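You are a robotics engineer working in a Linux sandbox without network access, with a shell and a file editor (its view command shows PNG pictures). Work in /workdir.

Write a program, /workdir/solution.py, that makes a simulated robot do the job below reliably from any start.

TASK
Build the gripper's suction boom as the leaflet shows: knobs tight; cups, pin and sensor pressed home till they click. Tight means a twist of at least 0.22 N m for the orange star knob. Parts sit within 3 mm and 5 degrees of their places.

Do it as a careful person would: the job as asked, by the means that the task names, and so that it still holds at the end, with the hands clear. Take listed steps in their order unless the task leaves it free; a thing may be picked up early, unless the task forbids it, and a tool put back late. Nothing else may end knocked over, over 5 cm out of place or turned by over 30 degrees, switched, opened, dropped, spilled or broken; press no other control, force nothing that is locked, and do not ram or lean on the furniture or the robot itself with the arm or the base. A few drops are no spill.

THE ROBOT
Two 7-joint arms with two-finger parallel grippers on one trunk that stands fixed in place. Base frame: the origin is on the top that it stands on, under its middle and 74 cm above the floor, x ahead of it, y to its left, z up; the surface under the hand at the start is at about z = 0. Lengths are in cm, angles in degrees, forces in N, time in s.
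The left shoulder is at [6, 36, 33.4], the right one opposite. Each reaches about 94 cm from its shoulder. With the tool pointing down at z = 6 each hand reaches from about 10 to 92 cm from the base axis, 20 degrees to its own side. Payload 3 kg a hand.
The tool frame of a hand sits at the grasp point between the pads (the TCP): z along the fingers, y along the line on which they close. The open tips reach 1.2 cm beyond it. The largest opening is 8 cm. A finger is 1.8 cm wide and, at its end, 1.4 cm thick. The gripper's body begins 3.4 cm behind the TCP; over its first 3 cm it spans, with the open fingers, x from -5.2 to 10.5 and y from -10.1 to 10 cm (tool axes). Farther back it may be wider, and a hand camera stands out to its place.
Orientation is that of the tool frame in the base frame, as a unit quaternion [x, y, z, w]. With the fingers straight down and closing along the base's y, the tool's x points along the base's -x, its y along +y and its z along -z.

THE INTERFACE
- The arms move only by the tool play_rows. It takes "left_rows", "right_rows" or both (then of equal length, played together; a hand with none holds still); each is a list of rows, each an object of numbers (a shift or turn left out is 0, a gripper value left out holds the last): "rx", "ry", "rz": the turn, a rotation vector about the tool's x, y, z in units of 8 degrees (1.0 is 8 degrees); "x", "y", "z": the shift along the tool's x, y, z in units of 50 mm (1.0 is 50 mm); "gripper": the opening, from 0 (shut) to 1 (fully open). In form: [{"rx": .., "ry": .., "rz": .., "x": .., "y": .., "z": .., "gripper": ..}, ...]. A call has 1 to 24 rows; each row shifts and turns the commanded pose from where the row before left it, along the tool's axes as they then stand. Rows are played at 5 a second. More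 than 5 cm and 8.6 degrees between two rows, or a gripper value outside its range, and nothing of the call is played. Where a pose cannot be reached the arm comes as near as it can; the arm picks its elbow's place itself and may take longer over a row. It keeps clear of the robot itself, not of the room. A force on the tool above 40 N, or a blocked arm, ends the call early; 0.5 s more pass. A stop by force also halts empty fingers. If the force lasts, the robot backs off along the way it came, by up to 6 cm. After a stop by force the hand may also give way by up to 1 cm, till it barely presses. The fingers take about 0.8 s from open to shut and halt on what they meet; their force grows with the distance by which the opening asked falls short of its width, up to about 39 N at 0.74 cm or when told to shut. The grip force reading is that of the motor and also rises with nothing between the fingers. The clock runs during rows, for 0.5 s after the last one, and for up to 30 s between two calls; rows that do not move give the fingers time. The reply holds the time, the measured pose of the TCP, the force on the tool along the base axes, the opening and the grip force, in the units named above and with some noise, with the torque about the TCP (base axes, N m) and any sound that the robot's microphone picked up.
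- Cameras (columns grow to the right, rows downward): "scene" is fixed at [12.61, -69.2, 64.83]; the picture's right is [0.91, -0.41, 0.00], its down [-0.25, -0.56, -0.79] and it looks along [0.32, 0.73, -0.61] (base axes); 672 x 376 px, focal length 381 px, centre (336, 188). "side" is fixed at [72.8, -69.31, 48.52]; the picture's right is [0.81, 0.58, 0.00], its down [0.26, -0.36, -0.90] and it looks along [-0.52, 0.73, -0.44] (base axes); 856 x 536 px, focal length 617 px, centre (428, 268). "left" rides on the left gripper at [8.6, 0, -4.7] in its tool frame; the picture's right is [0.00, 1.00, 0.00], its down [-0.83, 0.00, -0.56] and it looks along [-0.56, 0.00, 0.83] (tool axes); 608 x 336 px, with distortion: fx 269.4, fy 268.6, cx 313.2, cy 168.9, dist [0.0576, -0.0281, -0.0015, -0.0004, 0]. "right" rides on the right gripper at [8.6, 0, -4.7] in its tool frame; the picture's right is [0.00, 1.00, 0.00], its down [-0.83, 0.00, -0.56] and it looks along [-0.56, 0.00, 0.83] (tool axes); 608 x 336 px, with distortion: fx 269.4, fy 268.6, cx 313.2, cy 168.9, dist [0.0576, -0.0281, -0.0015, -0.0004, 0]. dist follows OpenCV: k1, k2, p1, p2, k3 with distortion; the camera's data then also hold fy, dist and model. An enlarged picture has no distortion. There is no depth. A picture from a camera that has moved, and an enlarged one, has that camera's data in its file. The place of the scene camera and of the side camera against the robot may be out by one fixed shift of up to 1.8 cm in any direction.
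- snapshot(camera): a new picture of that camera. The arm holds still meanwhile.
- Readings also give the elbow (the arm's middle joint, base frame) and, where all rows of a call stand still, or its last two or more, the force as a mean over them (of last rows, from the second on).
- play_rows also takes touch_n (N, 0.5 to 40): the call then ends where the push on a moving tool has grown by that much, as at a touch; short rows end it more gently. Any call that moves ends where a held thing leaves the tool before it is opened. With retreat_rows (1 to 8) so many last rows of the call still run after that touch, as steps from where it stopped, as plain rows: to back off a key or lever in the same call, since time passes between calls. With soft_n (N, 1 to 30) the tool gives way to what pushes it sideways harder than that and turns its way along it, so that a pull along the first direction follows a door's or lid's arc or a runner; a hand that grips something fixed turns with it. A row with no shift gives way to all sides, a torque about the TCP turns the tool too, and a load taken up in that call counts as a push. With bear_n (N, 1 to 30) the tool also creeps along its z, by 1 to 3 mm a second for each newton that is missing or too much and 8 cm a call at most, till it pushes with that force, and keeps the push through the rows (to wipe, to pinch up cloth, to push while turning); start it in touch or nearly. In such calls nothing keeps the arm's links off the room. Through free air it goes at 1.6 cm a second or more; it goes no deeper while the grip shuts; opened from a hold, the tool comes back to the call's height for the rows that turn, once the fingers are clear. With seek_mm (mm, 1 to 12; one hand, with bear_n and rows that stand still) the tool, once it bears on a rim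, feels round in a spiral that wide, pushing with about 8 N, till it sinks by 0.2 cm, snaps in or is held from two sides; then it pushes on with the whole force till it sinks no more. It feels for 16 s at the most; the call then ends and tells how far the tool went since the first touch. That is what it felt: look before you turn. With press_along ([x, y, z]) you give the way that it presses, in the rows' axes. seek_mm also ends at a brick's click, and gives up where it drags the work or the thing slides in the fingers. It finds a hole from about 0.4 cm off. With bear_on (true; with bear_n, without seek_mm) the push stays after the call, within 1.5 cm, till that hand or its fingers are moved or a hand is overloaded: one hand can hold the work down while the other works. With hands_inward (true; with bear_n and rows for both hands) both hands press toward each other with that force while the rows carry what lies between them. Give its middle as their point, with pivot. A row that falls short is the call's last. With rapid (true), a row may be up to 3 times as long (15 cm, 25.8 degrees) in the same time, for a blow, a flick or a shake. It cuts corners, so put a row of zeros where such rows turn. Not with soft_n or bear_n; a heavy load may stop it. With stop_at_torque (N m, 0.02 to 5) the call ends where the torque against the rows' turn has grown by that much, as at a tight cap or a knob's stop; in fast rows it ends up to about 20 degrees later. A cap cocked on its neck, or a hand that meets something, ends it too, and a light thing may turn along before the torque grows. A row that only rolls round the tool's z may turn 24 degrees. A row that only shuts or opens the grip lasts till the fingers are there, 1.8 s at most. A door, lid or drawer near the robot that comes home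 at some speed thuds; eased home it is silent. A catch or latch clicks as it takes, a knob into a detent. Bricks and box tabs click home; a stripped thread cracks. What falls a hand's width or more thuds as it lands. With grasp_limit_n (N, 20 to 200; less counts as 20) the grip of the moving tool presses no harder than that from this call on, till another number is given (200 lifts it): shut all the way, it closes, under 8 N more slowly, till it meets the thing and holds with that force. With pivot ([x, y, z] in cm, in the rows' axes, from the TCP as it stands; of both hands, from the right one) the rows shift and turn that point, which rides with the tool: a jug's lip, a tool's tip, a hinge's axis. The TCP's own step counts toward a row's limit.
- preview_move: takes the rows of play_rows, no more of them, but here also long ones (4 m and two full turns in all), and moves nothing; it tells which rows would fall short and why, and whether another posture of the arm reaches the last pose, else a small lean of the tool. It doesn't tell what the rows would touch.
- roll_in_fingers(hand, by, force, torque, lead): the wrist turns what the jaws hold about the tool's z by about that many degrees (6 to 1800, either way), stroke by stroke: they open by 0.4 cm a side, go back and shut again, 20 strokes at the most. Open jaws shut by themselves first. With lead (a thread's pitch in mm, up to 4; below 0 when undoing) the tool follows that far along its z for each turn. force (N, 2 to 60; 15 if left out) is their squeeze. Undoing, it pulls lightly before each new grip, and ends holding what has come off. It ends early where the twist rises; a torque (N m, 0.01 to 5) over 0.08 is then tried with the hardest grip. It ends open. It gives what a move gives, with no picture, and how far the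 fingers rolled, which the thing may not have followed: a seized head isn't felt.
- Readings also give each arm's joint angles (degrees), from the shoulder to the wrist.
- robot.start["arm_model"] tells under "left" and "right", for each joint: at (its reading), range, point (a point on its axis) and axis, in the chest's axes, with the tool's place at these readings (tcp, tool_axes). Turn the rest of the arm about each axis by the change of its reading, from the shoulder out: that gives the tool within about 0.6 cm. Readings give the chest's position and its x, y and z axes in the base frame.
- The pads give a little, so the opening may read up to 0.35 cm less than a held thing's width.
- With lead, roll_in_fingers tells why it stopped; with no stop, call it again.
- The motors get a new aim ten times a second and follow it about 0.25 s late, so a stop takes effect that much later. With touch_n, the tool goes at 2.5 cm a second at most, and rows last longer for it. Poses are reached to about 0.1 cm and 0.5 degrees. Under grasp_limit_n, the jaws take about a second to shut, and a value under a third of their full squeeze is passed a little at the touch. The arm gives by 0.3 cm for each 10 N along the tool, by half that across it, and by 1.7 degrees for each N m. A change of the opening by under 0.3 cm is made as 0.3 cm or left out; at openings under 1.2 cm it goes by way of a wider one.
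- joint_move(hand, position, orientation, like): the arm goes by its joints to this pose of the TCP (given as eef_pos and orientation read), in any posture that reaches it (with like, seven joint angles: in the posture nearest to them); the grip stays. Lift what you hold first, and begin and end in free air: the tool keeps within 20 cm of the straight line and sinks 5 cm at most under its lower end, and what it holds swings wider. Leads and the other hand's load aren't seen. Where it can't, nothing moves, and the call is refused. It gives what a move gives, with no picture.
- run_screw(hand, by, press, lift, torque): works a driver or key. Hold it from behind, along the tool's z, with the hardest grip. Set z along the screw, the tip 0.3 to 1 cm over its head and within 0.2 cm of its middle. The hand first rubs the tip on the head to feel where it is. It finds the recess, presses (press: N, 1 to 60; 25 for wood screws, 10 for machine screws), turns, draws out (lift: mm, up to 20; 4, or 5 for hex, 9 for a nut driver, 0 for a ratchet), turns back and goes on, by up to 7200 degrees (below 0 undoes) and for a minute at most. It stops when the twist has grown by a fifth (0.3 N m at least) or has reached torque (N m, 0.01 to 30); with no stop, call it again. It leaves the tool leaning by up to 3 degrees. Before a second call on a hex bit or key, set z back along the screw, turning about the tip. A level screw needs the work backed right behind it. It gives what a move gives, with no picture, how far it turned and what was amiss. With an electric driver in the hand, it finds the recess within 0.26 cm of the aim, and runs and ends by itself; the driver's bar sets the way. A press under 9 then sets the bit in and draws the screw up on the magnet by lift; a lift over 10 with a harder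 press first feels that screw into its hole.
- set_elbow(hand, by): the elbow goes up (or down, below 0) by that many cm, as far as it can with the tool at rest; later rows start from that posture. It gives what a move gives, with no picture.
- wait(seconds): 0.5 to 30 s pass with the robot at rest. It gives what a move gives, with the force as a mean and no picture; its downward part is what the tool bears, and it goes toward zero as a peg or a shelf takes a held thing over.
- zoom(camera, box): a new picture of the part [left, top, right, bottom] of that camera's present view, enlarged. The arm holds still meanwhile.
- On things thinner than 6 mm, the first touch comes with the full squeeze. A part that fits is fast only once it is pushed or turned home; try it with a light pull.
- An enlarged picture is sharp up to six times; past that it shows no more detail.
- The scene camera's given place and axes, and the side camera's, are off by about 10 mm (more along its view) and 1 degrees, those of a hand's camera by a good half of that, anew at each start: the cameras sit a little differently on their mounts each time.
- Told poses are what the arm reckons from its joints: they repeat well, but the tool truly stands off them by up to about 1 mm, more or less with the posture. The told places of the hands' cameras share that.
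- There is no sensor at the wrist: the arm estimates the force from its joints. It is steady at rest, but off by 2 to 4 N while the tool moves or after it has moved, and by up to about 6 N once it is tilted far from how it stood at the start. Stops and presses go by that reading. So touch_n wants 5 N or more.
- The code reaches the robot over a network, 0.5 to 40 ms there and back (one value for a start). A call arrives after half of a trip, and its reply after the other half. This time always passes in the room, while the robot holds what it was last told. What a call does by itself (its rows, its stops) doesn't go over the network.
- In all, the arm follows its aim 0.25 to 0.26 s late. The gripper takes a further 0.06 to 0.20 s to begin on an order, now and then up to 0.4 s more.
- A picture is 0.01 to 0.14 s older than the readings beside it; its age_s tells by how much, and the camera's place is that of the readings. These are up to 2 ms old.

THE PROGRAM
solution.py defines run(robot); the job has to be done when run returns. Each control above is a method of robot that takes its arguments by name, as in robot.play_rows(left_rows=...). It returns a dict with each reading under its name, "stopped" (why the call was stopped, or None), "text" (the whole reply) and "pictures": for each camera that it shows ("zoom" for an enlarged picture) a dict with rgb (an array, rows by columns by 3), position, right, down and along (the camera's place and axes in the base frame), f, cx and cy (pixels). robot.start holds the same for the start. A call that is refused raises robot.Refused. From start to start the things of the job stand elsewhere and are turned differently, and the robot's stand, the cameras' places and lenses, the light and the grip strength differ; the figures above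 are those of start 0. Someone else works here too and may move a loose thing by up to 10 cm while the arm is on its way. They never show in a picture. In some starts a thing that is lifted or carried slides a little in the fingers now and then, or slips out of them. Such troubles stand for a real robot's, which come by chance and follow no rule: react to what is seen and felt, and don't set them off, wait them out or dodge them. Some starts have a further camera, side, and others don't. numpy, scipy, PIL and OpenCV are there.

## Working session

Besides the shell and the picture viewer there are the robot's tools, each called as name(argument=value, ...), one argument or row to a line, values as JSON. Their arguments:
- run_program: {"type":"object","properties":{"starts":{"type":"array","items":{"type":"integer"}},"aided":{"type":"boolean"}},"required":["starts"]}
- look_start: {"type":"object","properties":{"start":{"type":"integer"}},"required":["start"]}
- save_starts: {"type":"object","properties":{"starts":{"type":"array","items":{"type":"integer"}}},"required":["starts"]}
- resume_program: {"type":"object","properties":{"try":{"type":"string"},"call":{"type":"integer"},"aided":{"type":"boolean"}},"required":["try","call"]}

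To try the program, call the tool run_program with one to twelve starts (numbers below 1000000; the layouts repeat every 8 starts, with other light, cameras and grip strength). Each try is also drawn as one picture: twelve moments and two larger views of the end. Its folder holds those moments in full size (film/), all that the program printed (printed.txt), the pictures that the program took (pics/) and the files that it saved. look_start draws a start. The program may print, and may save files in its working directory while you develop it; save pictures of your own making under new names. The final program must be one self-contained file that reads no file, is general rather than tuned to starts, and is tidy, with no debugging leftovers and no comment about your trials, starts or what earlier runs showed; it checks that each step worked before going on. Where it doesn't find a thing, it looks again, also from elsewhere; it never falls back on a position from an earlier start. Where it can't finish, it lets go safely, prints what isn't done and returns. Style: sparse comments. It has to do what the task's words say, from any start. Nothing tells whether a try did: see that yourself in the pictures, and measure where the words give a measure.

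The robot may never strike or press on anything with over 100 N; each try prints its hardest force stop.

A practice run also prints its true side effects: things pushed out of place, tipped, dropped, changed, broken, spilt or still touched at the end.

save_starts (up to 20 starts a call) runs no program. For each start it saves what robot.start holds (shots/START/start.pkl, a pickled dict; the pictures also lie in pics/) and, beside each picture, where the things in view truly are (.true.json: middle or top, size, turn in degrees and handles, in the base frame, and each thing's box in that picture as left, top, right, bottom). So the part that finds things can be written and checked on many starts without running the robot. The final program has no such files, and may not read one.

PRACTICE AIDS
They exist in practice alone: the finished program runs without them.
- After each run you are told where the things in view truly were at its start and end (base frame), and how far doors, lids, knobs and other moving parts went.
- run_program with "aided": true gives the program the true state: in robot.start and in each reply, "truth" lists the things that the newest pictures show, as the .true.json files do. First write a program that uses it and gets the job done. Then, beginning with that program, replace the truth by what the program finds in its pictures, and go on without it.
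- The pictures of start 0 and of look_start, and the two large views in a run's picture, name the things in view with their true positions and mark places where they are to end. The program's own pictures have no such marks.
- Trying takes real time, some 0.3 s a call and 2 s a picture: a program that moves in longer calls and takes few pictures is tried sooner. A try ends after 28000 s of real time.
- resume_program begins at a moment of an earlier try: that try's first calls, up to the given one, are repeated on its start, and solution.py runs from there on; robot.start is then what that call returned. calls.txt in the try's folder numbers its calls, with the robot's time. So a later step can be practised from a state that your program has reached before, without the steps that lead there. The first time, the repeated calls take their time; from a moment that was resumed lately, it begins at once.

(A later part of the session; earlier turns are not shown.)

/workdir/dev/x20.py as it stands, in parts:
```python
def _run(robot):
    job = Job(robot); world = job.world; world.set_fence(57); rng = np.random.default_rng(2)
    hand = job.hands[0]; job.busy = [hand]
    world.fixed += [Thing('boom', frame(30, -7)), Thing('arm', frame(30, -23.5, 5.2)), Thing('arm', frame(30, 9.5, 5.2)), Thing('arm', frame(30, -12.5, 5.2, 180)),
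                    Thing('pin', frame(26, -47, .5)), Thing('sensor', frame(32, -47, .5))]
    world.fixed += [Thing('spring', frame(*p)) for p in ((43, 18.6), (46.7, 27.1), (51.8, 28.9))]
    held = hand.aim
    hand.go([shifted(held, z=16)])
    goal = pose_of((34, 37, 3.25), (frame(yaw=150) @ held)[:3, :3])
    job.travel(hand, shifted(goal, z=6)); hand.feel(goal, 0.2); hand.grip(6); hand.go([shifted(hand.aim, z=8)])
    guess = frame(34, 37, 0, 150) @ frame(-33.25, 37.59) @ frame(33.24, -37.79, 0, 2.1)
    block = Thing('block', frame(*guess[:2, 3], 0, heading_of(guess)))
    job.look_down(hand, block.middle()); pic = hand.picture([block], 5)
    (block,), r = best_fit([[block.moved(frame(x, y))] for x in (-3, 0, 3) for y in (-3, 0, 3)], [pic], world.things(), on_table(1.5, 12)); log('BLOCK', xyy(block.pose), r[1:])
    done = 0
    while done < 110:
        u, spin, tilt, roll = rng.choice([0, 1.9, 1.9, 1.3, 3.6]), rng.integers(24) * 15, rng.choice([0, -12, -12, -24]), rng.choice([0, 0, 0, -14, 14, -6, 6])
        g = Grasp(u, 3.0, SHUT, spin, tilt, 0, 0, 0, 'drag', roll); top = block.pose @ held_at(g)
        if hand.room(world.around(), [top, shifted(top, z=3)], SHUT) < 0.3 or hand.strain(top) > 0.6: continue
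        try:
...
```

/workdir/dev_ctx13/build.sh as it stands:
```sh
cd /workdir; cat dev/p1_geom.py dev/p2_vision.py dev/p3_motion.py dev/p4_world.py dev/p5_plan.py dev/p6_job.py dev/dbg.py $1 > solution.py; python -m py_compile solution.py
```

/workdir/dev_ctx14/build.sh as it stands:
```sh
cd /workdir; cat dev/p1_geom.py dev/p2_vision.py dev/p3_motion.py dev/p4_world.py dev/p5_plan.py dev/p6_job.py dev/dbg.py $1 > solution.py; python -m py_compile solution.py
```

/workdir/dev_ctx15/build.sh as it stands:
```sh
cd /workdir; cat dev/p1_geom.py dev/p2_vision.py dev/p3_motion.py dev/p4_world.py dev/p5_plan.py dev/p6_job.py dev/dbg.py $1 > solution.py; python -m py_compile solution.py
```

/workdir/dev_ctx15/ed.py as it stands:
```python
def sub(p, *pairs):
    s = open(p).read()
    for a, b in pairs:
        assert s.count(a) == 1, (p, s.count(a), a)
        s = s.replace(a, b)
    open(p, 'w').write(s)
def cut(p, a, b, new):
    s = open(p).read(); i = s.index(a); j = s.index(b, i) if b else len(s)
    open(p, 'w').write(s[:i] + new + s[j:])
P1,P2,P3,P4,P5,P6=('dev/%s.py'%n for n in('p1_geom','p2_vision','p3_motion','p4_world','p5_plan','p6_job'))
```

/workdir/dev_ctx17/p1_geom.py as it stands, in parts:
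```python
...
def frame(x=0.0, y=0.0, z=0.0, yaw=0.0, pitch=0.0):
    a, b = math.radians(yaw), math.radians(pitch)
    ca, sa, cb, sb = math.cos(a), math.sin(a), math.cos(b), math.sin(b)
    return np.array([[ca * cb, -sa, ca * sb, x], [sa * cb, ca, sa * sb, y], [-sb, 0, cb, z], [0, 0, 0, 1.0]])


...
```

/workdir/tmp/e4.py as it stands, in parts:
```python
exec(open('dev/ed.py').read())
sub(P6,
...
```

resume_program(
  try="060_start126",
  call=316,
)

```text
start 126: the program crashed; ended at 477 s after 51 calls; force stops 2, the hardest at 45 N; side effects: sb block is still touched; picture: runs/063_start126/film.png
truly, at the start (base frame, cm): black cup arm middle [17.4, 19.3, 3.7], turned -123.0 degrees; yellow stem spring middle [43.0, 18.6, 1.7], turned -92.0 degrees; black cup arm middle [30.5, 23.6, 3.7], turned -68.0 degrees; yellow stem spring middle [46.7, 27.1, 1.7], turned -101.0 degrees; black cup arm middle [31.8, 34.4, 3.7], turned -79.0 degrees; yellow stem spring middle [51.8, 28.9, 1.7], turned -115.0 degrees; red locator block middle [32.3, -33.4, 1.5], turned -88.0 degrees; blue bellows cup middle [43.0, -29.0, 2.9], turned -90.0 degrees; blue bellows cup middle [43.0, -37.0, 2.9], turned -90.0 degrees; blue bellows cup middle [43.0, -45.0, 2.9], turned -90.0 degrees; tall locating pin middle [26.0, -47.0, 5.6], turned -90.0 degrees; orange-tipped sensor middle [32.0, -47.0, 4.6], turned -90.0 degrees; orange star knob middle [34.1, -3.4, 1.2], turned -84.0 degrees; orange star knob middle [42.3, 6.7, 1.2], turned -87.0 degrees; orange star knob middle [39.9, -6.1, 1.2], turned -92.0 degrees; orange star knob middle [45.7, -5.9, 1.2], turned -115.0 degrees
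truly, at the end (base frame, cm): black cup arm middle [32.3, -23.5, 8.9], turned -90.0 degrees; yellow stem spring middle [43.0, 18.6, 1.7], turned -92.0 degrees; black cup arm middle [32.3, 9.6, 8.9], turned -90.0 degrees; yellow stem spring middle [46.7, 27.1, 1.7], turned -101.0 degrees; black cup arm middle [27.7, -12.5, 8.9], turned 90.0 degrees; yellow stem spring middle [51.8, 28.9, 1.7], turned -115.0 degrees; red locator block middle [39.0, -35.6, 20.2], turned -127.0 degrees; blue bellows cup middle [43.0, -29.0, 2.9], turned -90.0 degrees; blue bellows cup middle [43.0, -37.0, 2.9], turned -90.0 degrees; blue bellows cup middle [43.0, -45.0, 2.9], turned -90.0 degrees; tall locating pin middle [26.0, -47.0, 5.6], turned -90.0 degrees; orange-tipped sensor middle [32.0, -47.0, 4.6], turned -90.0 degrees; orange star knob middle [41.9, -15.1, 1.2], turned -49.0 degrees; orange star knob middle [42.3, 6.7, 1.2], turned -87.0 degrees; orange star knob middle [39.9, -6.1, 1.2], turned -92.0 degrees; orange star knob middle [45.7, -5.9, 1.2], turned -115.0 degrees
Traceback (most recent call last):
  File "solution.py", line 2713, in run
    _run(robot); log('END', time.process_time())
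    ~~~~^^^^^^^
  File "solution.py", line 2724, in _run
    job.travel(hand, shifted(goal, z=6)); hand.feel(goal, 0.2); hand.grip(6); hand.go([shifted(hand.aim, z=8)])
    ~~~~~~~~~~^^^^^^^^^^^^^^^^^^^^^^^^^^
  File "solution.py", line 1881, in travel
    self.move(hand, goal, opening)
    ~~~~~~~~~^^^^^^^^^^^^^^^^^^^^^
  File "solution.py", line 1902, in move
    raise Trouble(f'no free way for the {hand.side} hand')
<run_path>.Trouble: no free way for the left hand
```

```bash
cd /workdir && python - <<'EOF'
exec(open('dev/ed.py').read())
sub('dev/x20.py',("(frame(yaw=150) @ held)","(frame(yaw=60) @ held)"),
("    guess = frame(34, 37, 0, 150) @ frame(-33.25, 37.59) @ frame(33.24, -37.79, 0, 2.1)\n","    guess = frame(34, 37, 0, 30)\n"))
EOF
sh dev/build.sh "dev/x16.py dev/x20.py"
```

```text
(no output)
```

resume_program(
  try="060_start126",
  call=316,
)

```text
start 126: the program crashed; ended at 480 s after 92 calls; force stops 0; side effects: sb block is still touched; picture: runs/064_start126/film.png
truly, at the start (base frame, cm): black cup arm middle [17.4, 19.3, 3.7], turned -123.0 degrees; yellow stem spring middle [43.0, 18.6, 1.7], turned -92.0 degrees; black cup arm middle [30.5, 23.6, 3.7], turned -68.0 degrees; yellow stem spring middle [46.7, 27.1, 1.7], turned -101.0 degrees; black cup arm middle [31.8, 34.4, 3.7], turned -79.0 degrees; yellow stem spring middle [51.8, 28.9, 1.7], turned -115.0 degrees; red locator block middle [32.3, -33.4, 1.5], turned -88.0 degrees; blue bellows cup middle [43.0, -29.0, 2.9], turned -90.0 degrees; blue bellows cup middle [43.0, -37.0, 2.9], turned -90.0 degrees; blue bellows cup middle [43.0, -45.0, 2.9], turned -90.0 degrees; tall locating pin middle [26.0, -47.0, 5.6], turned -90.0 degrees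; orange-tipped sensor middle [32.0, -47.0, 4.6], turned -90.0 degrees; orange star knob middle [34.1, -3.4, 1.2], turned -84.0 degrees; orange star knob middle [42.3, 6.7, 1.2], turned -87.0 degrees; orange star knob middle [39.9, -6.1, 1.2], turned -92.0 degrees; orange star knob middle [45.7, -5.9, 1.2], turned -115.0 degrees
truly, at the end (base frame, cm): black cup arm middle [32.3, -23.5, 8.9], turned -90.0 degrees; yellow stem spring middle [43.0, 18.6, 1.7], turned -92.0 degrees; black cup arm middle [32.3, 9.6, 8.9], turned -90.0 degrees; yellow stem spring middle [46.7, 27.1, 1.7], turned -101.0 degrees; black cup arm middle [27.7, -12.5, 8.9], turned 90.0 degrees; yellow stem spring middle [51.8, 28.9, 1.7], turned -115.0 degrees; red locator block middle [30.8, -30.3, 23.7], turned -119.0 degrees; blue bellows cup middle [43.0, -29.0, 2.9], turned -90.0 degrees; blue bellows cup middle [43.0, -37.0, 2.9], turned -90.0 degrees; blue bellows cup middle [43.0, -45.0, 2.9], turned -90.0 degrees; tall locating pin middle [26.0, -47.0, 5.6], turned -90.0 degrees; orange-tipped sensor middle [32.0, -47.0, 4.6], turned -90.0 degrees; orange star knob middle [41.9, -15.1, 1.2], turned -49.0 degrees; orange star knob middle [42.3, 6.7, 1.2], turned -87.0 degrees; orange star knob middle [39.9, -6.1, 1.2], turned -92.0 degrees; orange star knob middle [45.7, -5.9, 1.2], turned -115.0 degrees
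Traceback (most recent call last):
  File "solution.py", line 2713, in run
    _run(robot); log('END', time.process_time())
    ~~~~^^^^^^^
  File "solution.py", line 2724, in _run
    job.travel(hand, shifted(goal, z=6)); hand.feel(goal, 0.2); hand.grip(6); hand.go([shifted(hand.aim, z=8)])
    ~~~~~~~~~~^^^^^^^^^^^^^^^^^^^^^^^^^^
  File "solution.py", line 1881, in travel
    self.move(hand, goal, opening)
    ~~~~~~~~~^^^^^^^^^^^^^^^^^^^^^
  File "solution.py", line 1902, in move
    raise Trouble(f'no free way for the {hand.side} hand')
<run_path>.Trouble: no free way for the left hand
```

```bash
cd /workdir && cut -c1-230 runs/064_start126/log.txt | head -60; echo; cut -c1-230 runs/063_start126/log.txt | head -30
```

```text
3 473    l 7  [33.22, -37.61, 20.69] yaw 150 lean 0 F [-0.4, -0.4, -2.2] Tz -0.07 op 3.56 43.5 E [20  8 44] sw 27 q3 29  
22 473   preview left hand would fall short: row 5, 6 (row 5: the arm would meet the other arm; short by 0.6 cm and 2.0 degrees; no clear posture reaches the last pose from here; it does 
24 473   preview left hand would fall short: row 5, 6 (row 5: the arm would meet the other arm; short by 3.2 cm and 7.0 degrees; another posture of the arm reaches the last pose)
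24 473 NO ROUTE d0024.pkl
24 473 LOOSEN [  55.4   58.3   28.9   51.3  -25.2   75.5 -131.3] [  57.47   45.3     7.96   50.89   -3.61   78.39 -142.01]
25 475    l 0 JM [38.03, -35.56, 26.9] yaw 153 lean 2 F [-0.2, -0.1, -1.3] Tz -0.13 op 3.56 43.0 E [20 10 47] sw 17 q3 20  
26 476    l 0 JM [42.48, -33.01, 34.42] yaw 155 lean 6 F [0.2, -1.2, -1.5] Tz -0.08 op 3.56 42.5 E [21 12 50] sw 8 q3 10  
27 476   preview left hand would fall short: row 1, 2 (row 1: the arm would meet the other arm; short by 1.1 cm and 2.0 degrees; no clear posture reaches the last pose from here; it does 
28 476   preview left hand would fall short: row 1, 2, 3 (row 1: the arm would meet the other arm; short by 1.8 cm and 1.0 degrees; another posture of the arm reaches the last pose)
29 476   preview left hand would fall short: row 2 (row 2: the arm would meet the other arm; short by 0.0 cm and 10.0 degrees; no clear posture reaches the last pose from here; it does wi
30 476   preview left hand would fall short: row 1 (row 1: the arm would meet the other arm; short by 3.4 cm and 9.0 degrees; no clear posture reaches the last pose from here; it does wit
34 476   preview left hand would fall short: row 1, 2 (row 1: the arm would meet the other arm; short by 0.6 cm and 0.0 degrees; no clear posture reaches the last pose from here; it does 
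35 476   preview left hand would fall short: row 2 (row 2: the arm would meet the other arm; short by 3.0 cm and 4.0 degrees; no clear posture reaches the last pose from here; it does wit
36 476   preview left hand would fall short: row 2 (row 2: the arm would meet the other arm; short by 1.9 cm and 5.0 degrees; no clear posture reaches the last pose from here; it does wit
37 476   preview left hand would fall short: row 2 (row 2: the arm would meet the other arm; short by 3.1 cm and 3.0 degrees; no clear posture reaches the last pose from here; it does wit
38 476   preview left hand would fall short: row 2 (row 2: the arm would meet the other arm; short by 3.0 cm and 6.0 degrees; no clear posture reaches the last pose from here; it does wit
39 476   preview left hand would fall short: row 1, 2, 3, 4 (row 1: the arm would meet the other arm; short by 1.1 cm and 2.0 degrees; no clear posture reaches the last pose from here; it
40 476   preview left hand would fall short: row 3 (row 3: the arm would meet the other arm; short by 2.0 cm and 7.0 degrees; no clear posture reaches the last pose from here; it does wit
43 476   preview left hand would fall short: row 2, 3 (row 2: the arm would meet the other arm; short by 2.8 cm and 4.0 degrees; no clear posture reaches the last pose from here; it does 
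44 476   preview left hand would fall short: row 1, 2 (row 1: the arm would meet the other arm; short by 1.1 cm and 3.0 degrees; another posture of the arm reaches the last pose)
46 476   preview left hand would fall short: row 1, 2, 3, 4 (row 1: the arm would meet the other arm; short by 1.0 cm and 2.0 degrees; no clear posture reaches the last pose from here; it
47 476   preview left hand would fall short: row 1, 2, 3, 4, 5, 6 (row 1: the arm would meet the other arm; short by 1.2 cm and 2.0 degrees; another posture of the arm reaches the last po
48 476   preview left hand would fall short: row 1, 2, 3, 4, 5, 6 (row 1: the arm would meet the other arm; short by 1.3 cm and 2.0 degrees; no clear posture reaches the last pose from he
49 476   preview left hand would fall short: row 1, 2, 3, 4, 5, 6, 7 (row 1: the arm would meet the other arm; short by 1.6 cm and 1.0 degrees; another posture of the arm reaches the last
49 476 NO ROUTE d0049.pkl
49 476 LOOSEN [  56.3   45.7   10.2   50.3   -5.2   78.9 -141.4] [  66.61   41.4     1.66   67.34    4.77   81.36 -141.84]
50 478    l 0 JM [36.51, -32.45, 29.57] yaw 153 lean 5 F [0.7, -0.9, 0.0] Tz -0.04 op 3.56 42.8 E [19 11 51] sw 6 q3 8  
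51 479    l 0 JM [31.15, -30.6, 25.36] yaw 151 lean 11 F [1.2, -0.5, -1.4] Tz -0.23 op 3.56 43.4 E [17 11 52] sw 3 q3 4  
71 479   preview left hand would fall short: row 2 (row 2: the arm would meet the other arm; short by 3.1 cm and 3.0 degrees; no clear posture reaches the last pose from here; it does wit
72 479   preview left hand would fall short: row 3 (row 3: the arm would meet the other arm; short by 2.7 cm and 3.0 degrees; no clear posture reaches the last pose from here; it does wit
73 479   preview left hand would fall short: row 2 (row 2: the arm would meet the other arm; short by 3.0 cm and 2.0 degrees; no clear posture reaches the last pose from here; it does wit
74 479   preview left hand would fall short: row 2 (row 2: the arm would meet the other arm; short by 2.8 cm and 2.0 degrees; no clear posture reaches the last pose from here; it does wit
75 479   preview left hand would fall short: row 2 (row 2: the arm would meet the other arm; short by 3.0 cm and 9.0 degrees; no clear posture reaches the last pose from here; it does wit
77 479   preview left hand would fall short: row 3, 4 (row 3: the arm would meet the other arm; short by 3.8 cm and 2.0 degrees; no clear posture reaches the last pose from here; it does 
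79 479   preview left hand would fall short: row 4 (row 4: the arm would meet the other arm; short by 4.0 cm and 10.0 degrees; no clear posture reaches the last pose from here; it does wi
90 479   preview left hand would fall short: row 2 (row 2: the arm would meet the other arm; short by 3.1 cm and 6.0 degrees; no clear posture reaches the last pose from here; it does wit
91 479   preview left hand would fall short: row 3, 4 (row 3: the arm would meet the other arm; short by 3.7 cm and 0.0 degrees; no clear posture reaches the last pose from here; it does 
92 479   preview left hand would fall short: row 2, 3, 4 (row 2: the arm would meet the other arm; short by 0.7 cm and 1.0 degrees; no clear posture reaches the last pose from here; it do
92 479 NO ROUTE d0092.pkl
92 479 LOOSEN [  64.9   41.3    4.5   67.6    2.7   81.1 -141. ] []

3 473    l 7  [33.22, -37.61, 20.66] yaw 150 lean 0 F [0.0, -0.9, -1.9] Tz -0.05 op 3.56 43.1 E [20  9 44] sw 27 q3 29  
21 473 NO ROUTE d0021.pkl
21 473 LOOSEN [  55.4   58.3   28.9   51.3  -25.2   75.5 -131.2] [  64.37   56.56    3.61   47.69   -6.73   75.83 -148.73]
22 475    l 0 JM [36.13, -36.5, 20.34] yaw 147 lean 2 F [-0.2, -0.1, -1.8] Tz -0.1 op 3.56 43.0 E [20  8 44] sw 17 q3 18  
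23 476    l 0 JM [39.02, -35.74, 21.87] yaw 143 lean 4 F [0.2, -1.1, -1.8] Tz -0.05 op 3.56 41.9 E [19  8 44] sw 4 q3 4  
35 476   preview left hand would fall short: row 3, 4 (row 3: the arm would meet the other arm; short by 1.1 cm and 0.0 degrees; no clear posture reaches the last pose from here; it does 
36 476   preview left hand would fall short: row 3, 4 (row 3: the arm would meet the other arm; short by 1.2 cm and 1.0 degrees; no clear posture reaches the last pose from here; it does 
38 476   preview left hand would fall short: row 3, 4, 5 (row 3: the arm would meet the other arm; short by 3.3 cm and 1.0 degrees; no clear posture reaches the last pose from here; it do
49 476   preview left hand would fall short: row 5, 6, 7 (row 5: the arm would meet the other arm; short by 0.6 cm and 3.0 degrees; no clear posture reaches the last pose from here; it do
51 476   preview left hand would fall short: row 4, 5 (row 4: the arm would meet the other arm; short by 3.4 cm and 2.0 degrees; no clear posture reaches the last pose from here; it does 
51 476 NO ROUTE d0051.pkl
51 476 LOOSEN [  64.1   56.6    4.2   47.6   -7.3   76.  -148.5] []
```

```bash
cd /workdir && sed -i 's/pose_of((34, 37, 3.25)/pose_of((47, 39, 3.25)/; s/frame(34, 37, 0, 30)/frame(47, 39, 0, 30)/' dev/x20.py && sh dev/build.sh "dev/x16.py dev/x20.py"
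```

```text
(no output)
```

resume_program(
  try="060_start126",
  call=316,
)

```text
start 126: the program ran to its end; ended at 3368 s after 1545 calls; force stops 24, the hardest at 40 N; side effects: none; picture: runs/065_start126/film.png
truly, at the start (base frame, cm): black cup arm middle [17.4, 19.3, 3.7], turned -123.0 degrees; yellow stem spring middle [43.0, 18.6, 1.7], turned -92.0 degrees; black cup arm middle [30.5, 23.6, 3.7], turned -68.0 degrees; yellow stem spring middle [46.7, 27.1, 1.7], turned -101.0 degrees; black cup arm middle [31.8, 34.4, 3.7], turned -79.0 degrees; yellow stem spring middle [51.8, 28.9, 1.7], turned -115.0 degrees; red locator block middle [32.3, -33.4, 1.5], turned -88.0 degrees; blue bellows cup middle [43.0, -29.0, 2.9], turned -90.0 degrees; blue bellows cup middle [43.0, -37.0, 2.9], turned -90.0 degrees; blue bellows cup middle [43.0, -45.0, 2.9], turned -90.0 degrees; tall locating pin middle [26.0, -47.0, 5.6], turned -90.0 degrees; orange-tipped sensor middle [32.0, -47.0, 4.6], turned -90.0 degrees; orange star knob middle [34.1, -3.4, 1.2], turned -84.0 degrees; orange star knob middle [42.3, 6.7, 1.2], turned -87.0 degrees; orange star knob middle [39.9, -6.1, 1.2], turned -92.0 degrees; orange star knob middle [45.7, -5.9, 1.2], turned -115.0 degrees
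truly, at the end (base frame, cm): black cup arm middle [32.3, -23.5, 8.9], turned -90.0 degrees; yellow stem spring middle [43.0, 18.6, 1.7], turned -92.0 degrees; black cup arm middle [32.3, 9.6, 8.9], turned -90.0 degrees; yellow stem spring middle [46.7, 27.1, 1.7], turned -101.0 degrees; black cup arm middle [27.7, -12.5, 8.9], turned 90.0 degrees; yellow stem spring middle [51.8, 28.9, 1.7], turned -115.0 degrees; red locator block middle [59.5, 43.8, 1.5], turned -65.0 degrees; blue bellows cup middle [43.0, -29.0, 2.9], turned -90.0 degrees; blue bellows cup middle [43.0, -37.0, 2.9], turned -90.0 degrees; blue bellows cup middle [43.0, -45.0, 2.9], turned -90.0 degrees; tall locating pin middle [26.0, -47.0, 5.6], turned -90.0 degrees; orange-tipped sensor middle [32.0, -47.0, 4.6], turned -90.0 degrees; orange star knob middle [41.9, -15.1, 1.2], turned -49.0 degrees; orange star knob middle [42.3, 6.7, 1.2], turned -87.0 degrees; orange star knob middle [39.9, -6.1, 1.2], turned -92.0 degrees; orange star knob middle [45.7, -5.9, 1.2], turned -115.0 degrees
```

```bash
cd /workdir; cp dev/release_ctx16.py solution.py; grep "VARIANT\|BLOCK\|TROUBLE" runs/065_start126/log.txt | cut -d' ' -f3- | cut -c1-90 | paste - - | column -t -s$'\t'
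```

```text
bash: column: command not found
```

```bash
cd /workdir && grep "VARIANT\|BLOCK\|TROUBLE" runs/065_start126/log.txt | cut -d' ' -f3- | sed 's/VARIANT//' | cut -c1-70 | paste - - -
```

```text
BLOCK [46.15 38.85  0.   29.91  0.  ] (0.29796600341796875, 0.90232449	 1.9 285 -12 0 [0, 0, 0, 0, 0]	 3.6 345 -24 14 [0, 0, 0, 0, 0]
 1.3 30 -12 0 [0, 0, 0, 0, 40]	 1.9 315 -12 14 [0, 0, 0, 0, 0]	 1.9 315 -12 -6 [0, 0, 0, 0, 0]
 3.6 285 -12 0 [0, 0, 0, 0, 0]	 3.6 195 0 0 [0, 0, 0, 0, 0]	BLOCK [46.64 39.15  0.   30.04  0.  ]
 1.3 180 -12 0 [0, 40, 0, 0, 0]	 3.6 195 -24 -6 [0, 0, 0, 0, 0]	 3.6 30 0 0 [0, 0, 0, 0, 0]
 1.9 315 -12 -14 [0, 0, 0, 0, 0]	 1.9 30 0 6 [0, 0, 0, 0, 0]	 1.9 315 -12 0 [0, 40, 0, 0, 0]
 0.0 330 0 0 [0, 0, 0, 0, 0]	 1.9 345 -24 0 [0, 0, 0, 0, 0]	BLOCK [48.86 38.59  0.   29.83  0.  ]
 0.0 315 -24 0 [0, 40, 0, 0, 0]	 0.0 240 -24 -6 [0, 0, 0, 0, 0]	 3.6 345 -12 0 [0, 0, 0, 0, 0]
 1.9 180 -24 0 [0, 0, 0, 0, 0]	 1.3 285 -12 -14 [0, 0, 0, 0, 0]	 3.6 270 -12 0 [0, 0, 0, 0, 0]
 1.3 30 0 -14 [0, 0, 0, 0, 0]	 0.0 45 0 0 [0, 0, 0, 0, 0]	BLOCK [49.67 39.17  0.   30.33  0.  ]
 1.9 195 0 0 [0, 0, 0, 0, 0]	 3.6 285 0 0 [0, 0, 0, 0, 0]	 1.9 285 -24 0 [0, 0, 0, 0, 0]
 0.0 240 -12 0 [0, 0, 0, 0, 0]	 3.6 300 -12 0 [40, 0, 0, 0, 0]	 1.9 285 -24 6 [0, 0, 0, 0, 0]
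 3.6 195 -12 0 [0, 0, 0, 0, 0]	 3.6 240 -12 0 [0, 0, 40, 0, 0]	BLOCK [48.98 39.54  0.   30.35  0.  ]
 1.9 315 -12 -14 [0, 0, 0, 0, 0]	 1.9 0 -24 14 [0, 0, 0, 0, 0]	 1.9 0 -12 0 [0, 0, 0, 0, 0]
 1.9 255 0 0 [0, 0, 0, 0, 0]	 1.9 240 0 0 [0, 0, 0, 0, 0]	 1.9 315 -12 14 [0, 0, 0, 0, 0]
 1.3 15 -12 14 [0, 0, 0, 0, 0]	 1.9 240 -24 0 [0, 40, 0, 0, 0]	BLOCK [49.66 39.95  0.   30.3   0.  ]
 1.9 195 -24 -14 [0, 0, 0, 0, 0]	 1.3 180 -24 0 [0, 0, 0, 0, 0]	 1.3 270 -12 -14 [0, 0, 0, 0, 0]
 1.9 0 -24 6 [0, 0, 0, 0, 0]	 1.3 180 0 0 [0, 0, 0, 0, 0]	 0.0 300 0 -14 [0, 0, 0, 0, 0]
 3.6 330 0 14 [0, 0, 0, 0, 0]	 1.3 300 -12 14 [0, 0, 0, 0, 0]	BLOCK [50.81 40.09  0.   29.57  0.  ]
 3.6 15 -12 -6 [0, 0, 0, 0, 0]	 1.9 315 -24 0 [0, 0, 40, 0, 0]	 0.0 180 0 0 [0, 0, 0, 0, 0]
 3.6 300 -12 0 [40, 0, 40, 40, 0]	 1.3 225 0 -14 [0, 0, 0, 0, 0]	 1.9 300 -12 0 [0, 0, 0, 0, 40]
 0.0 345 0 0 [0, 0, 0, 0, 0]	 1.3 180 -12 0 [0, 0, 0, 0, 0]	BLOCK [50.56 41.2   0.   29.67  0.  ]
 1.9 330 0 0 [0, 0, 0, 0, 0]	 1.3 240 0 -6 [0, 0, 0, 0, 0]	 1.3 210 -12 0 [0, 0, 0, 40, 0]
 1.9 15 -12 6 [0, 0, 0, 0, 0]	 1.9 285 0 0 [0, 0, 0, 0, 0]	 1.9 240 0 6 [0, 0, 0, 0, 0]
 0.0 240 -24 0 [0, 0, 0, 0, 0]	 1.9 225 -12 0 [0, 0, 0, 0, 0]	BLOCK [51.79 41.03  0.   28.32  0.  ]
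 1.9 300 -24 6 [0, 0, 0, 0, 0]	 3.6 345 -12 -6 [0, 0, 0, 0, 0]	 1.3 195 -24 0 [0, 0, 0, 0, 0]
 1.9 300 0 0 [0, 0, 0, 0, 0]	 1.9 345 -24 0 [0, 0, 0, 0, 0]	 1.9 285 -12 -14 [0, 0, 0, 0, 0]
 1.9 195 -12 -14 [0, 0, 0, 0, 0]	 0.0 285 -24 0 [0, 0, 0, 0, 0]	BLOCK [53.48 40.99  0.   27.57  0.  ]
 0.0 45 -12 0 [0, 0, 0, 40, 40]	 3.6 285 -24 0 [0, 0, 0, 0, 40]	 1.9 330 0 0 [0, 0, 0, 0, 0]
 1.9 345 -12 6 [0, 0, 0, 0, 0]	 3.6 0 -12 6 [0, 0, 0, 0, 0]	 3.6 225 -12 6 [0, 0, 0, 0, 0]
 0.0 195 -12 -6 [0, 0, 0, 0, 0]	 3.6 0 -12 6 [0, 0, 0, 0, 0]	BLOCK [54.86 41.64  0.   26.54  0.  ]
 1.9 285 0 14 [0, 0, 0, 0, 0]	 1.3 180 -12 0 [0, 0, 0, 0, 0]	 1.9 300 -24 -14 [0, 0, 0, 0, 0]
 1.3 300 0 0 [0, 0, 0, 0, 0]	 0.0 180 -12 6 [0, 0, 0, 0, 0]	 1.9 315 0 0 [0, 0, 0, 0, 0]
 1.3 345 -12 0 [0, 0, 0, 0, 0]	 3.6 210 -12 6 [0, 0, 0, 0, 0]	BLOCK [54.54 42.    0.   25.16  0.  ]
 1.9 195 -24 0 [40, 0, 0, 0, 0]	 1.9 255 -12 -14 [0, 0, 0, 0, 0]	 1.3 345 -12 6 [0, 0, 0, 0, 0]
 0.0 315 -24 -14 [0, 0, 0, 0, 0]	 1.3 15 -12 0 [0, 40, 0, 0, 0]	 1.9 255 -12 -6 [0, 0, 0, 0, 0]
 1.9 195 0 0 [0, 0, 0, 0, 0]	 1.9 195 0 -14 [0, 0, 0, 0, 0]	BLOCK [55.65 42.99  0.   25.09  0.  ]
 3.6 345 0 0 [0, 0, 0, 0, 0]	 1.9 300 0 6 [0, 0, 0, 0, 0]	 1.3 240 0 6 [0, 0, 0, 0, 0]
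 1.9 225 -12 14 [0, 0, 0, 0, 0]	 3.6 345 -24 0 [0, 0, 0, 0, 0]	 3.6 225 -24 6 [0, 0, 0, 0, 0]
 1.9 195 -12 6 [0, 0, 0, 0, 0]	 0.0 210 0 6 [0, 0, 0, 0, 0]	BLOCK [57.03 42.85  0.   25.53  0.  ]
 1.3 270 -12 6 [0, 0, 0, 0, 0]	 0.0 225 -12 0 [0, 0, 0, 0, 0]	 1.3 210 -12 0 [0, 0, 0, 0, 0]
 3.6 195 -24 -6 [0, 0, 0, 0, 0]	 3.6 315 -24 -6 [0, 0, 0, 0, 0]	 1.9 300 -12 14 [0, 0, 0, 0, 0]
 1.3 45 0 6 [0, 0, 0, 0, 0]		
```

```bash
cd /workdir && sed -n 196,300p dev/p5_plan.py; grep -h " leaflet \[\| rack \[" runs/060_start12[0-7]/log.txt | cut -c1-70
```

```text
def anywhere(*_):
    return 0, frame()


def plans(hands, part, around, placing, choice, final=False):
    """Ways to take the part and set it down, the cheapest first; placing(hand, grasp) rates the latter."""
    options = []
    for grasp in choice:
        pose = pick_pose(part.pose, grasp)
        if pose[2, 2] < -0.55:
            options += [(hand.strain(pose) + lean(pose) / 30 + grasp.cost, hand, grasp, None) for hand in hands]
    queue = [(option[0], k, *option[1:]) for k, option in enumerate(options)]
    heapq.heapify(queue)
    while queue and queue[0][0] < math.inf:
        cost, k, hand, grasp, plan = heapq.heappop(queue)
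        if plan:
            yield plan
            continue
        extra, way = pick_cost(hand, part, grasp, around)
        if extra < math.inf:
            alike = grasp._replace(skew=0, cost=0, spin=grasp.spin * (SYMMETRY.get(part.kind) == 360))
            more, seat = placing(hand, alike)
            if more < math.inf:
                plan = Plan(cost + extra + more, hand, part, grasp, way, seat @ frame(yaw=alike.spin - grasp.spin), final)
                heapq.heappush(queue, (plan.cost, k, hand, grasp, plan))


def cheapest(offers):
    return next((plan.cost for plan in offers), math.inf)


def on_stud(part, seat):
    return part.kind == 'knob' and seat[2, 3] > 5 and gap(part.pose, seat) < 1.5


class Planner:
    """Plans how a part gets onto a seat: at once, or by way of a better spot on the table."""

    def __init__(self, hands, world, part, seat, later=None):
        self.hands, self.boom, self.part = hands, world.boom, part
        self.around = world.around(part)
        self.later = later or self.around
        self.choice = grasps(part.kind) if upright(part) else fallen_grasps(part)
        self.staying = on_stud(part, seat)
        self.mounting = lru_cache(None)(lambda hand, grasp: place_cost(hand, part.kind, grasp, seat, self.later))
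        self.turnings = lru_cache(None)(lambda grasp: list(islice(turnings(part, grasp), 2)))

    def direct(self, hands):
        part = self.part
        sure = upright(part) or self.around.beside(part, [part.pose]) > 0.6 and nearest_rest(part)[0] < 1
        choice = [grasp for grasp in self.choice if grasp.use == 'mount' and sure]
        return (plan for plan in plans(hands, part, self.later, self.mounting, choice, True)
                if not self.staying or angle(plan.seat[:3, 0], part.pose[:3, 0]) < 31)

    def onward(self, pose, detour=math.inf):
        """The cost of getting the part from the pose to the seat, with a further detour at that cost if need be."""
        def placing(hand, grasp):
            cost, seat = self.mounting(hand, grasp)
            return min(cost, detour), seat

        return DETOUR + cheapest(plans(self.hands, self.part.at(pose), self.later, placing, final_grasps(self.part.kind)))

    def freedom(self, places):
        """How far each of the places on the table is from any other thing."""
        things = list({*self.around.things, *self.later.things})
        return distance(things, places[:, None] * (1, 1, 0) + np.outer((1, 4, 7, 10), UP), 20.0).min(1)

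    @cached_property
    def places(self):
        """Free places on the table with the cost of going there; a fallen part needs more room."""
        part, standing = self.part, upright(self.part)
        grid = np.mgrid[-18:21:2, -34:41:2, 0:1] if standing else np.mgrid[-18:27:2, -48:47:2, 0:1]
        grid = carried(self.boom.pose, grid.reshape(3, -1).T)
        free = self.freedom(grid) - 1 - np.abs(rests(part.kind)[0].points()[:, :2]).max()
        away = np.linalg.norm(grid - part.pose[:3, 3], axis=1)
        costs = np.where((free > 1.5) & (away > 2), away / 20 + 0.4 * np.maximum(0, (5 if standing else 11) - free), math.inf)
        chosen, (count, spacing) = [], (8, 6) if standing else (18, 9)
        for k in np.argsort(costs)[:np.isfinite(costs).sum()]:
            if len(chosen) < count and all(math.dist(grid[k], place) > spacing for _, place in chosen):
                chosen.append((costs[k], grid[k]))
        return chosen

    @cached_property
    def spots(self):
        """Frames on the table for the part as it is wanted, and the cost of getting there and on to the seat."""
        part, result = self.part, []
        ready = rests(part.kind)[0].pose if part.kind in RODS else frame()
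        for (cost, place), turn in product(self.places, range(0, 360, 30)):
            if turn == 0 or part.kind in LONG:
                onward = self.onward(frame(*place, turn) @ ready, math.inf if upright(part) else 25.0)
            result.append((cost + onward, frame(*place, turn)))
        return sorted(result, key=lambda spot: spot[0])

    @cached_property
    def stopovers(self):
        """Frames on the table for the part as it lies, and the cost of getting there and of turning it then."""
        lying = grounded(self.part.moved(frame(yaw=-heading_of(self.part.pose))))
        turning = [grasp for grasp in self.choice if grasp.use == 'carry'
                   and any(turns < nearest_rest(lying)[1] for _, turns, _ in self.turnings(grasp))]
        spots = [(cost, frame(*place, turn)) for (cost, place), turn in product(self.places, range(0, 360, 30))]
        return [(cost + min(14, cheapest(plans(self.hands, lying.moved(spot), self.around, anywhere, turning))), spot)
                for cost, spot in spots]

28 28 leaflet [54.06 -0.6   0.3   0.25 30.  ] (0.6552101360500188, 0.9
75 99 rack [ 29.   -36.98   0.     0.08   0.  ] (0.3246472852157824, 0
32 33 leaflet [45.53 21.2   0.3   2.51 30.  ] (0.3783459737748205, 0.9
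245 117 rack [ 23.94 -22.06   0.    -0.2    0.  ] (0.3213107515760559,
28 29 leaflet [51.38 -3.32  0.3   8.67 30.  ] (0.5072825994602469, 0.9
75 100 rack [ 28.97 -36.98   0.     0.1    0.  ] (0.30799521388287104,
28 29 leaflet [52.09 16.44  0.3   1.38 30.  ] (0.43699903161295, 0.969
75 102 rack [ 28.97 -27.     0.     0.21   0.  ] (0.30519766393464526,
28 28 leaflet [51.98 11.86  0.3  11.04 30.  ] (0.27519662147746876, 0.
80 107 rack [ 29.04 -32.01   0.     0.56   0.  ] (0.3376994391092273, 
28 30 leaflet [52.12  0.03  0.3  -1.51 30.  ] (0.4323340440168977, 0.9
81 111 rack [ 28.98 -47.07   0.    -0.04   0.  ] (0.32363355399395294,
28 30 leaflet [51.41 -5.47  0.3   0.38 30.  ] (0.43495019202549595, 0.
75 102 rack [ 29.02 -46.97   0.     0.06   0.  ] (0.30507608655771595,
28 29 leaflet [53.29 14.84  0.3  -2.3  30.  ] (0.45512790860827834, 0.
126 103 rack [ 29.02 -37.01   0.     0.13   0.  ] (0.30049037135848145
```

```bash
cd /workdir && ls && wc -l dev/p*.py && grep -n "for roll in" dev/p5_plan.py && cat dev/release.sh && cat dev/ed.py
```

```text
__pycache__
dev
dev_ctx10
dev_ctx11
dev_ctx12
dev_ctx13
dev_ctx14
dev_ctx15
dev_ctx16
dev_ctx17
dev_ctx3
dev_ctx4
dev_ctx5
dev_ctx6
dev_ctx7
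dev_ctx8
dev_ctx9
pics
runs
shots
solution.py
start0
tmp
   348 dev/p1_geom.py
   310 dev/p2_vision.py
   313 dev/p3_motion.py
   342 dev/p4_world.py
   535 dev/p5_plan.py
   787 dev/p6_job.py
  2635 total
32:                       for u in (0, -1.9, 1.9) for spin in spins for roll in (0, -14, 14) if -30 < tilt <= 0]
cd /workdir; cat dev/p1_geom.py dev/p2_vision.py dev/p3_motion.py dev/p4_world.py dev/p5_plan.py dev/p6_job.py | grep -v '^ *\(log\|check_truth\)(' > solution.py; python -m py_compile solution.py; grep -n 'log(\|check_truth\|dump(\|xyy' solution.py | grep -v 'np.log('
def sub(p, *pairs):
    s = open(p).read()
    for a, b in pairs:
        assert s.count(a) == 1, (p, s.count(a), a)
        s = s.replace(a, b)
    open(p, 'w').write(s)
def cut(p, a, b, new):
    s = open(p).read(); i = s.index(a); j = s.index(b, i) if b else len(s)
    open(p, 'w').write(s[:i] + new + s[j:])
P1,P2,P3,P4,P5,P6=('dev/%s.py'%n for n in('p1_geom','p2_vision','p3_motion','p4_world','p5_plan','p6_job'))
```

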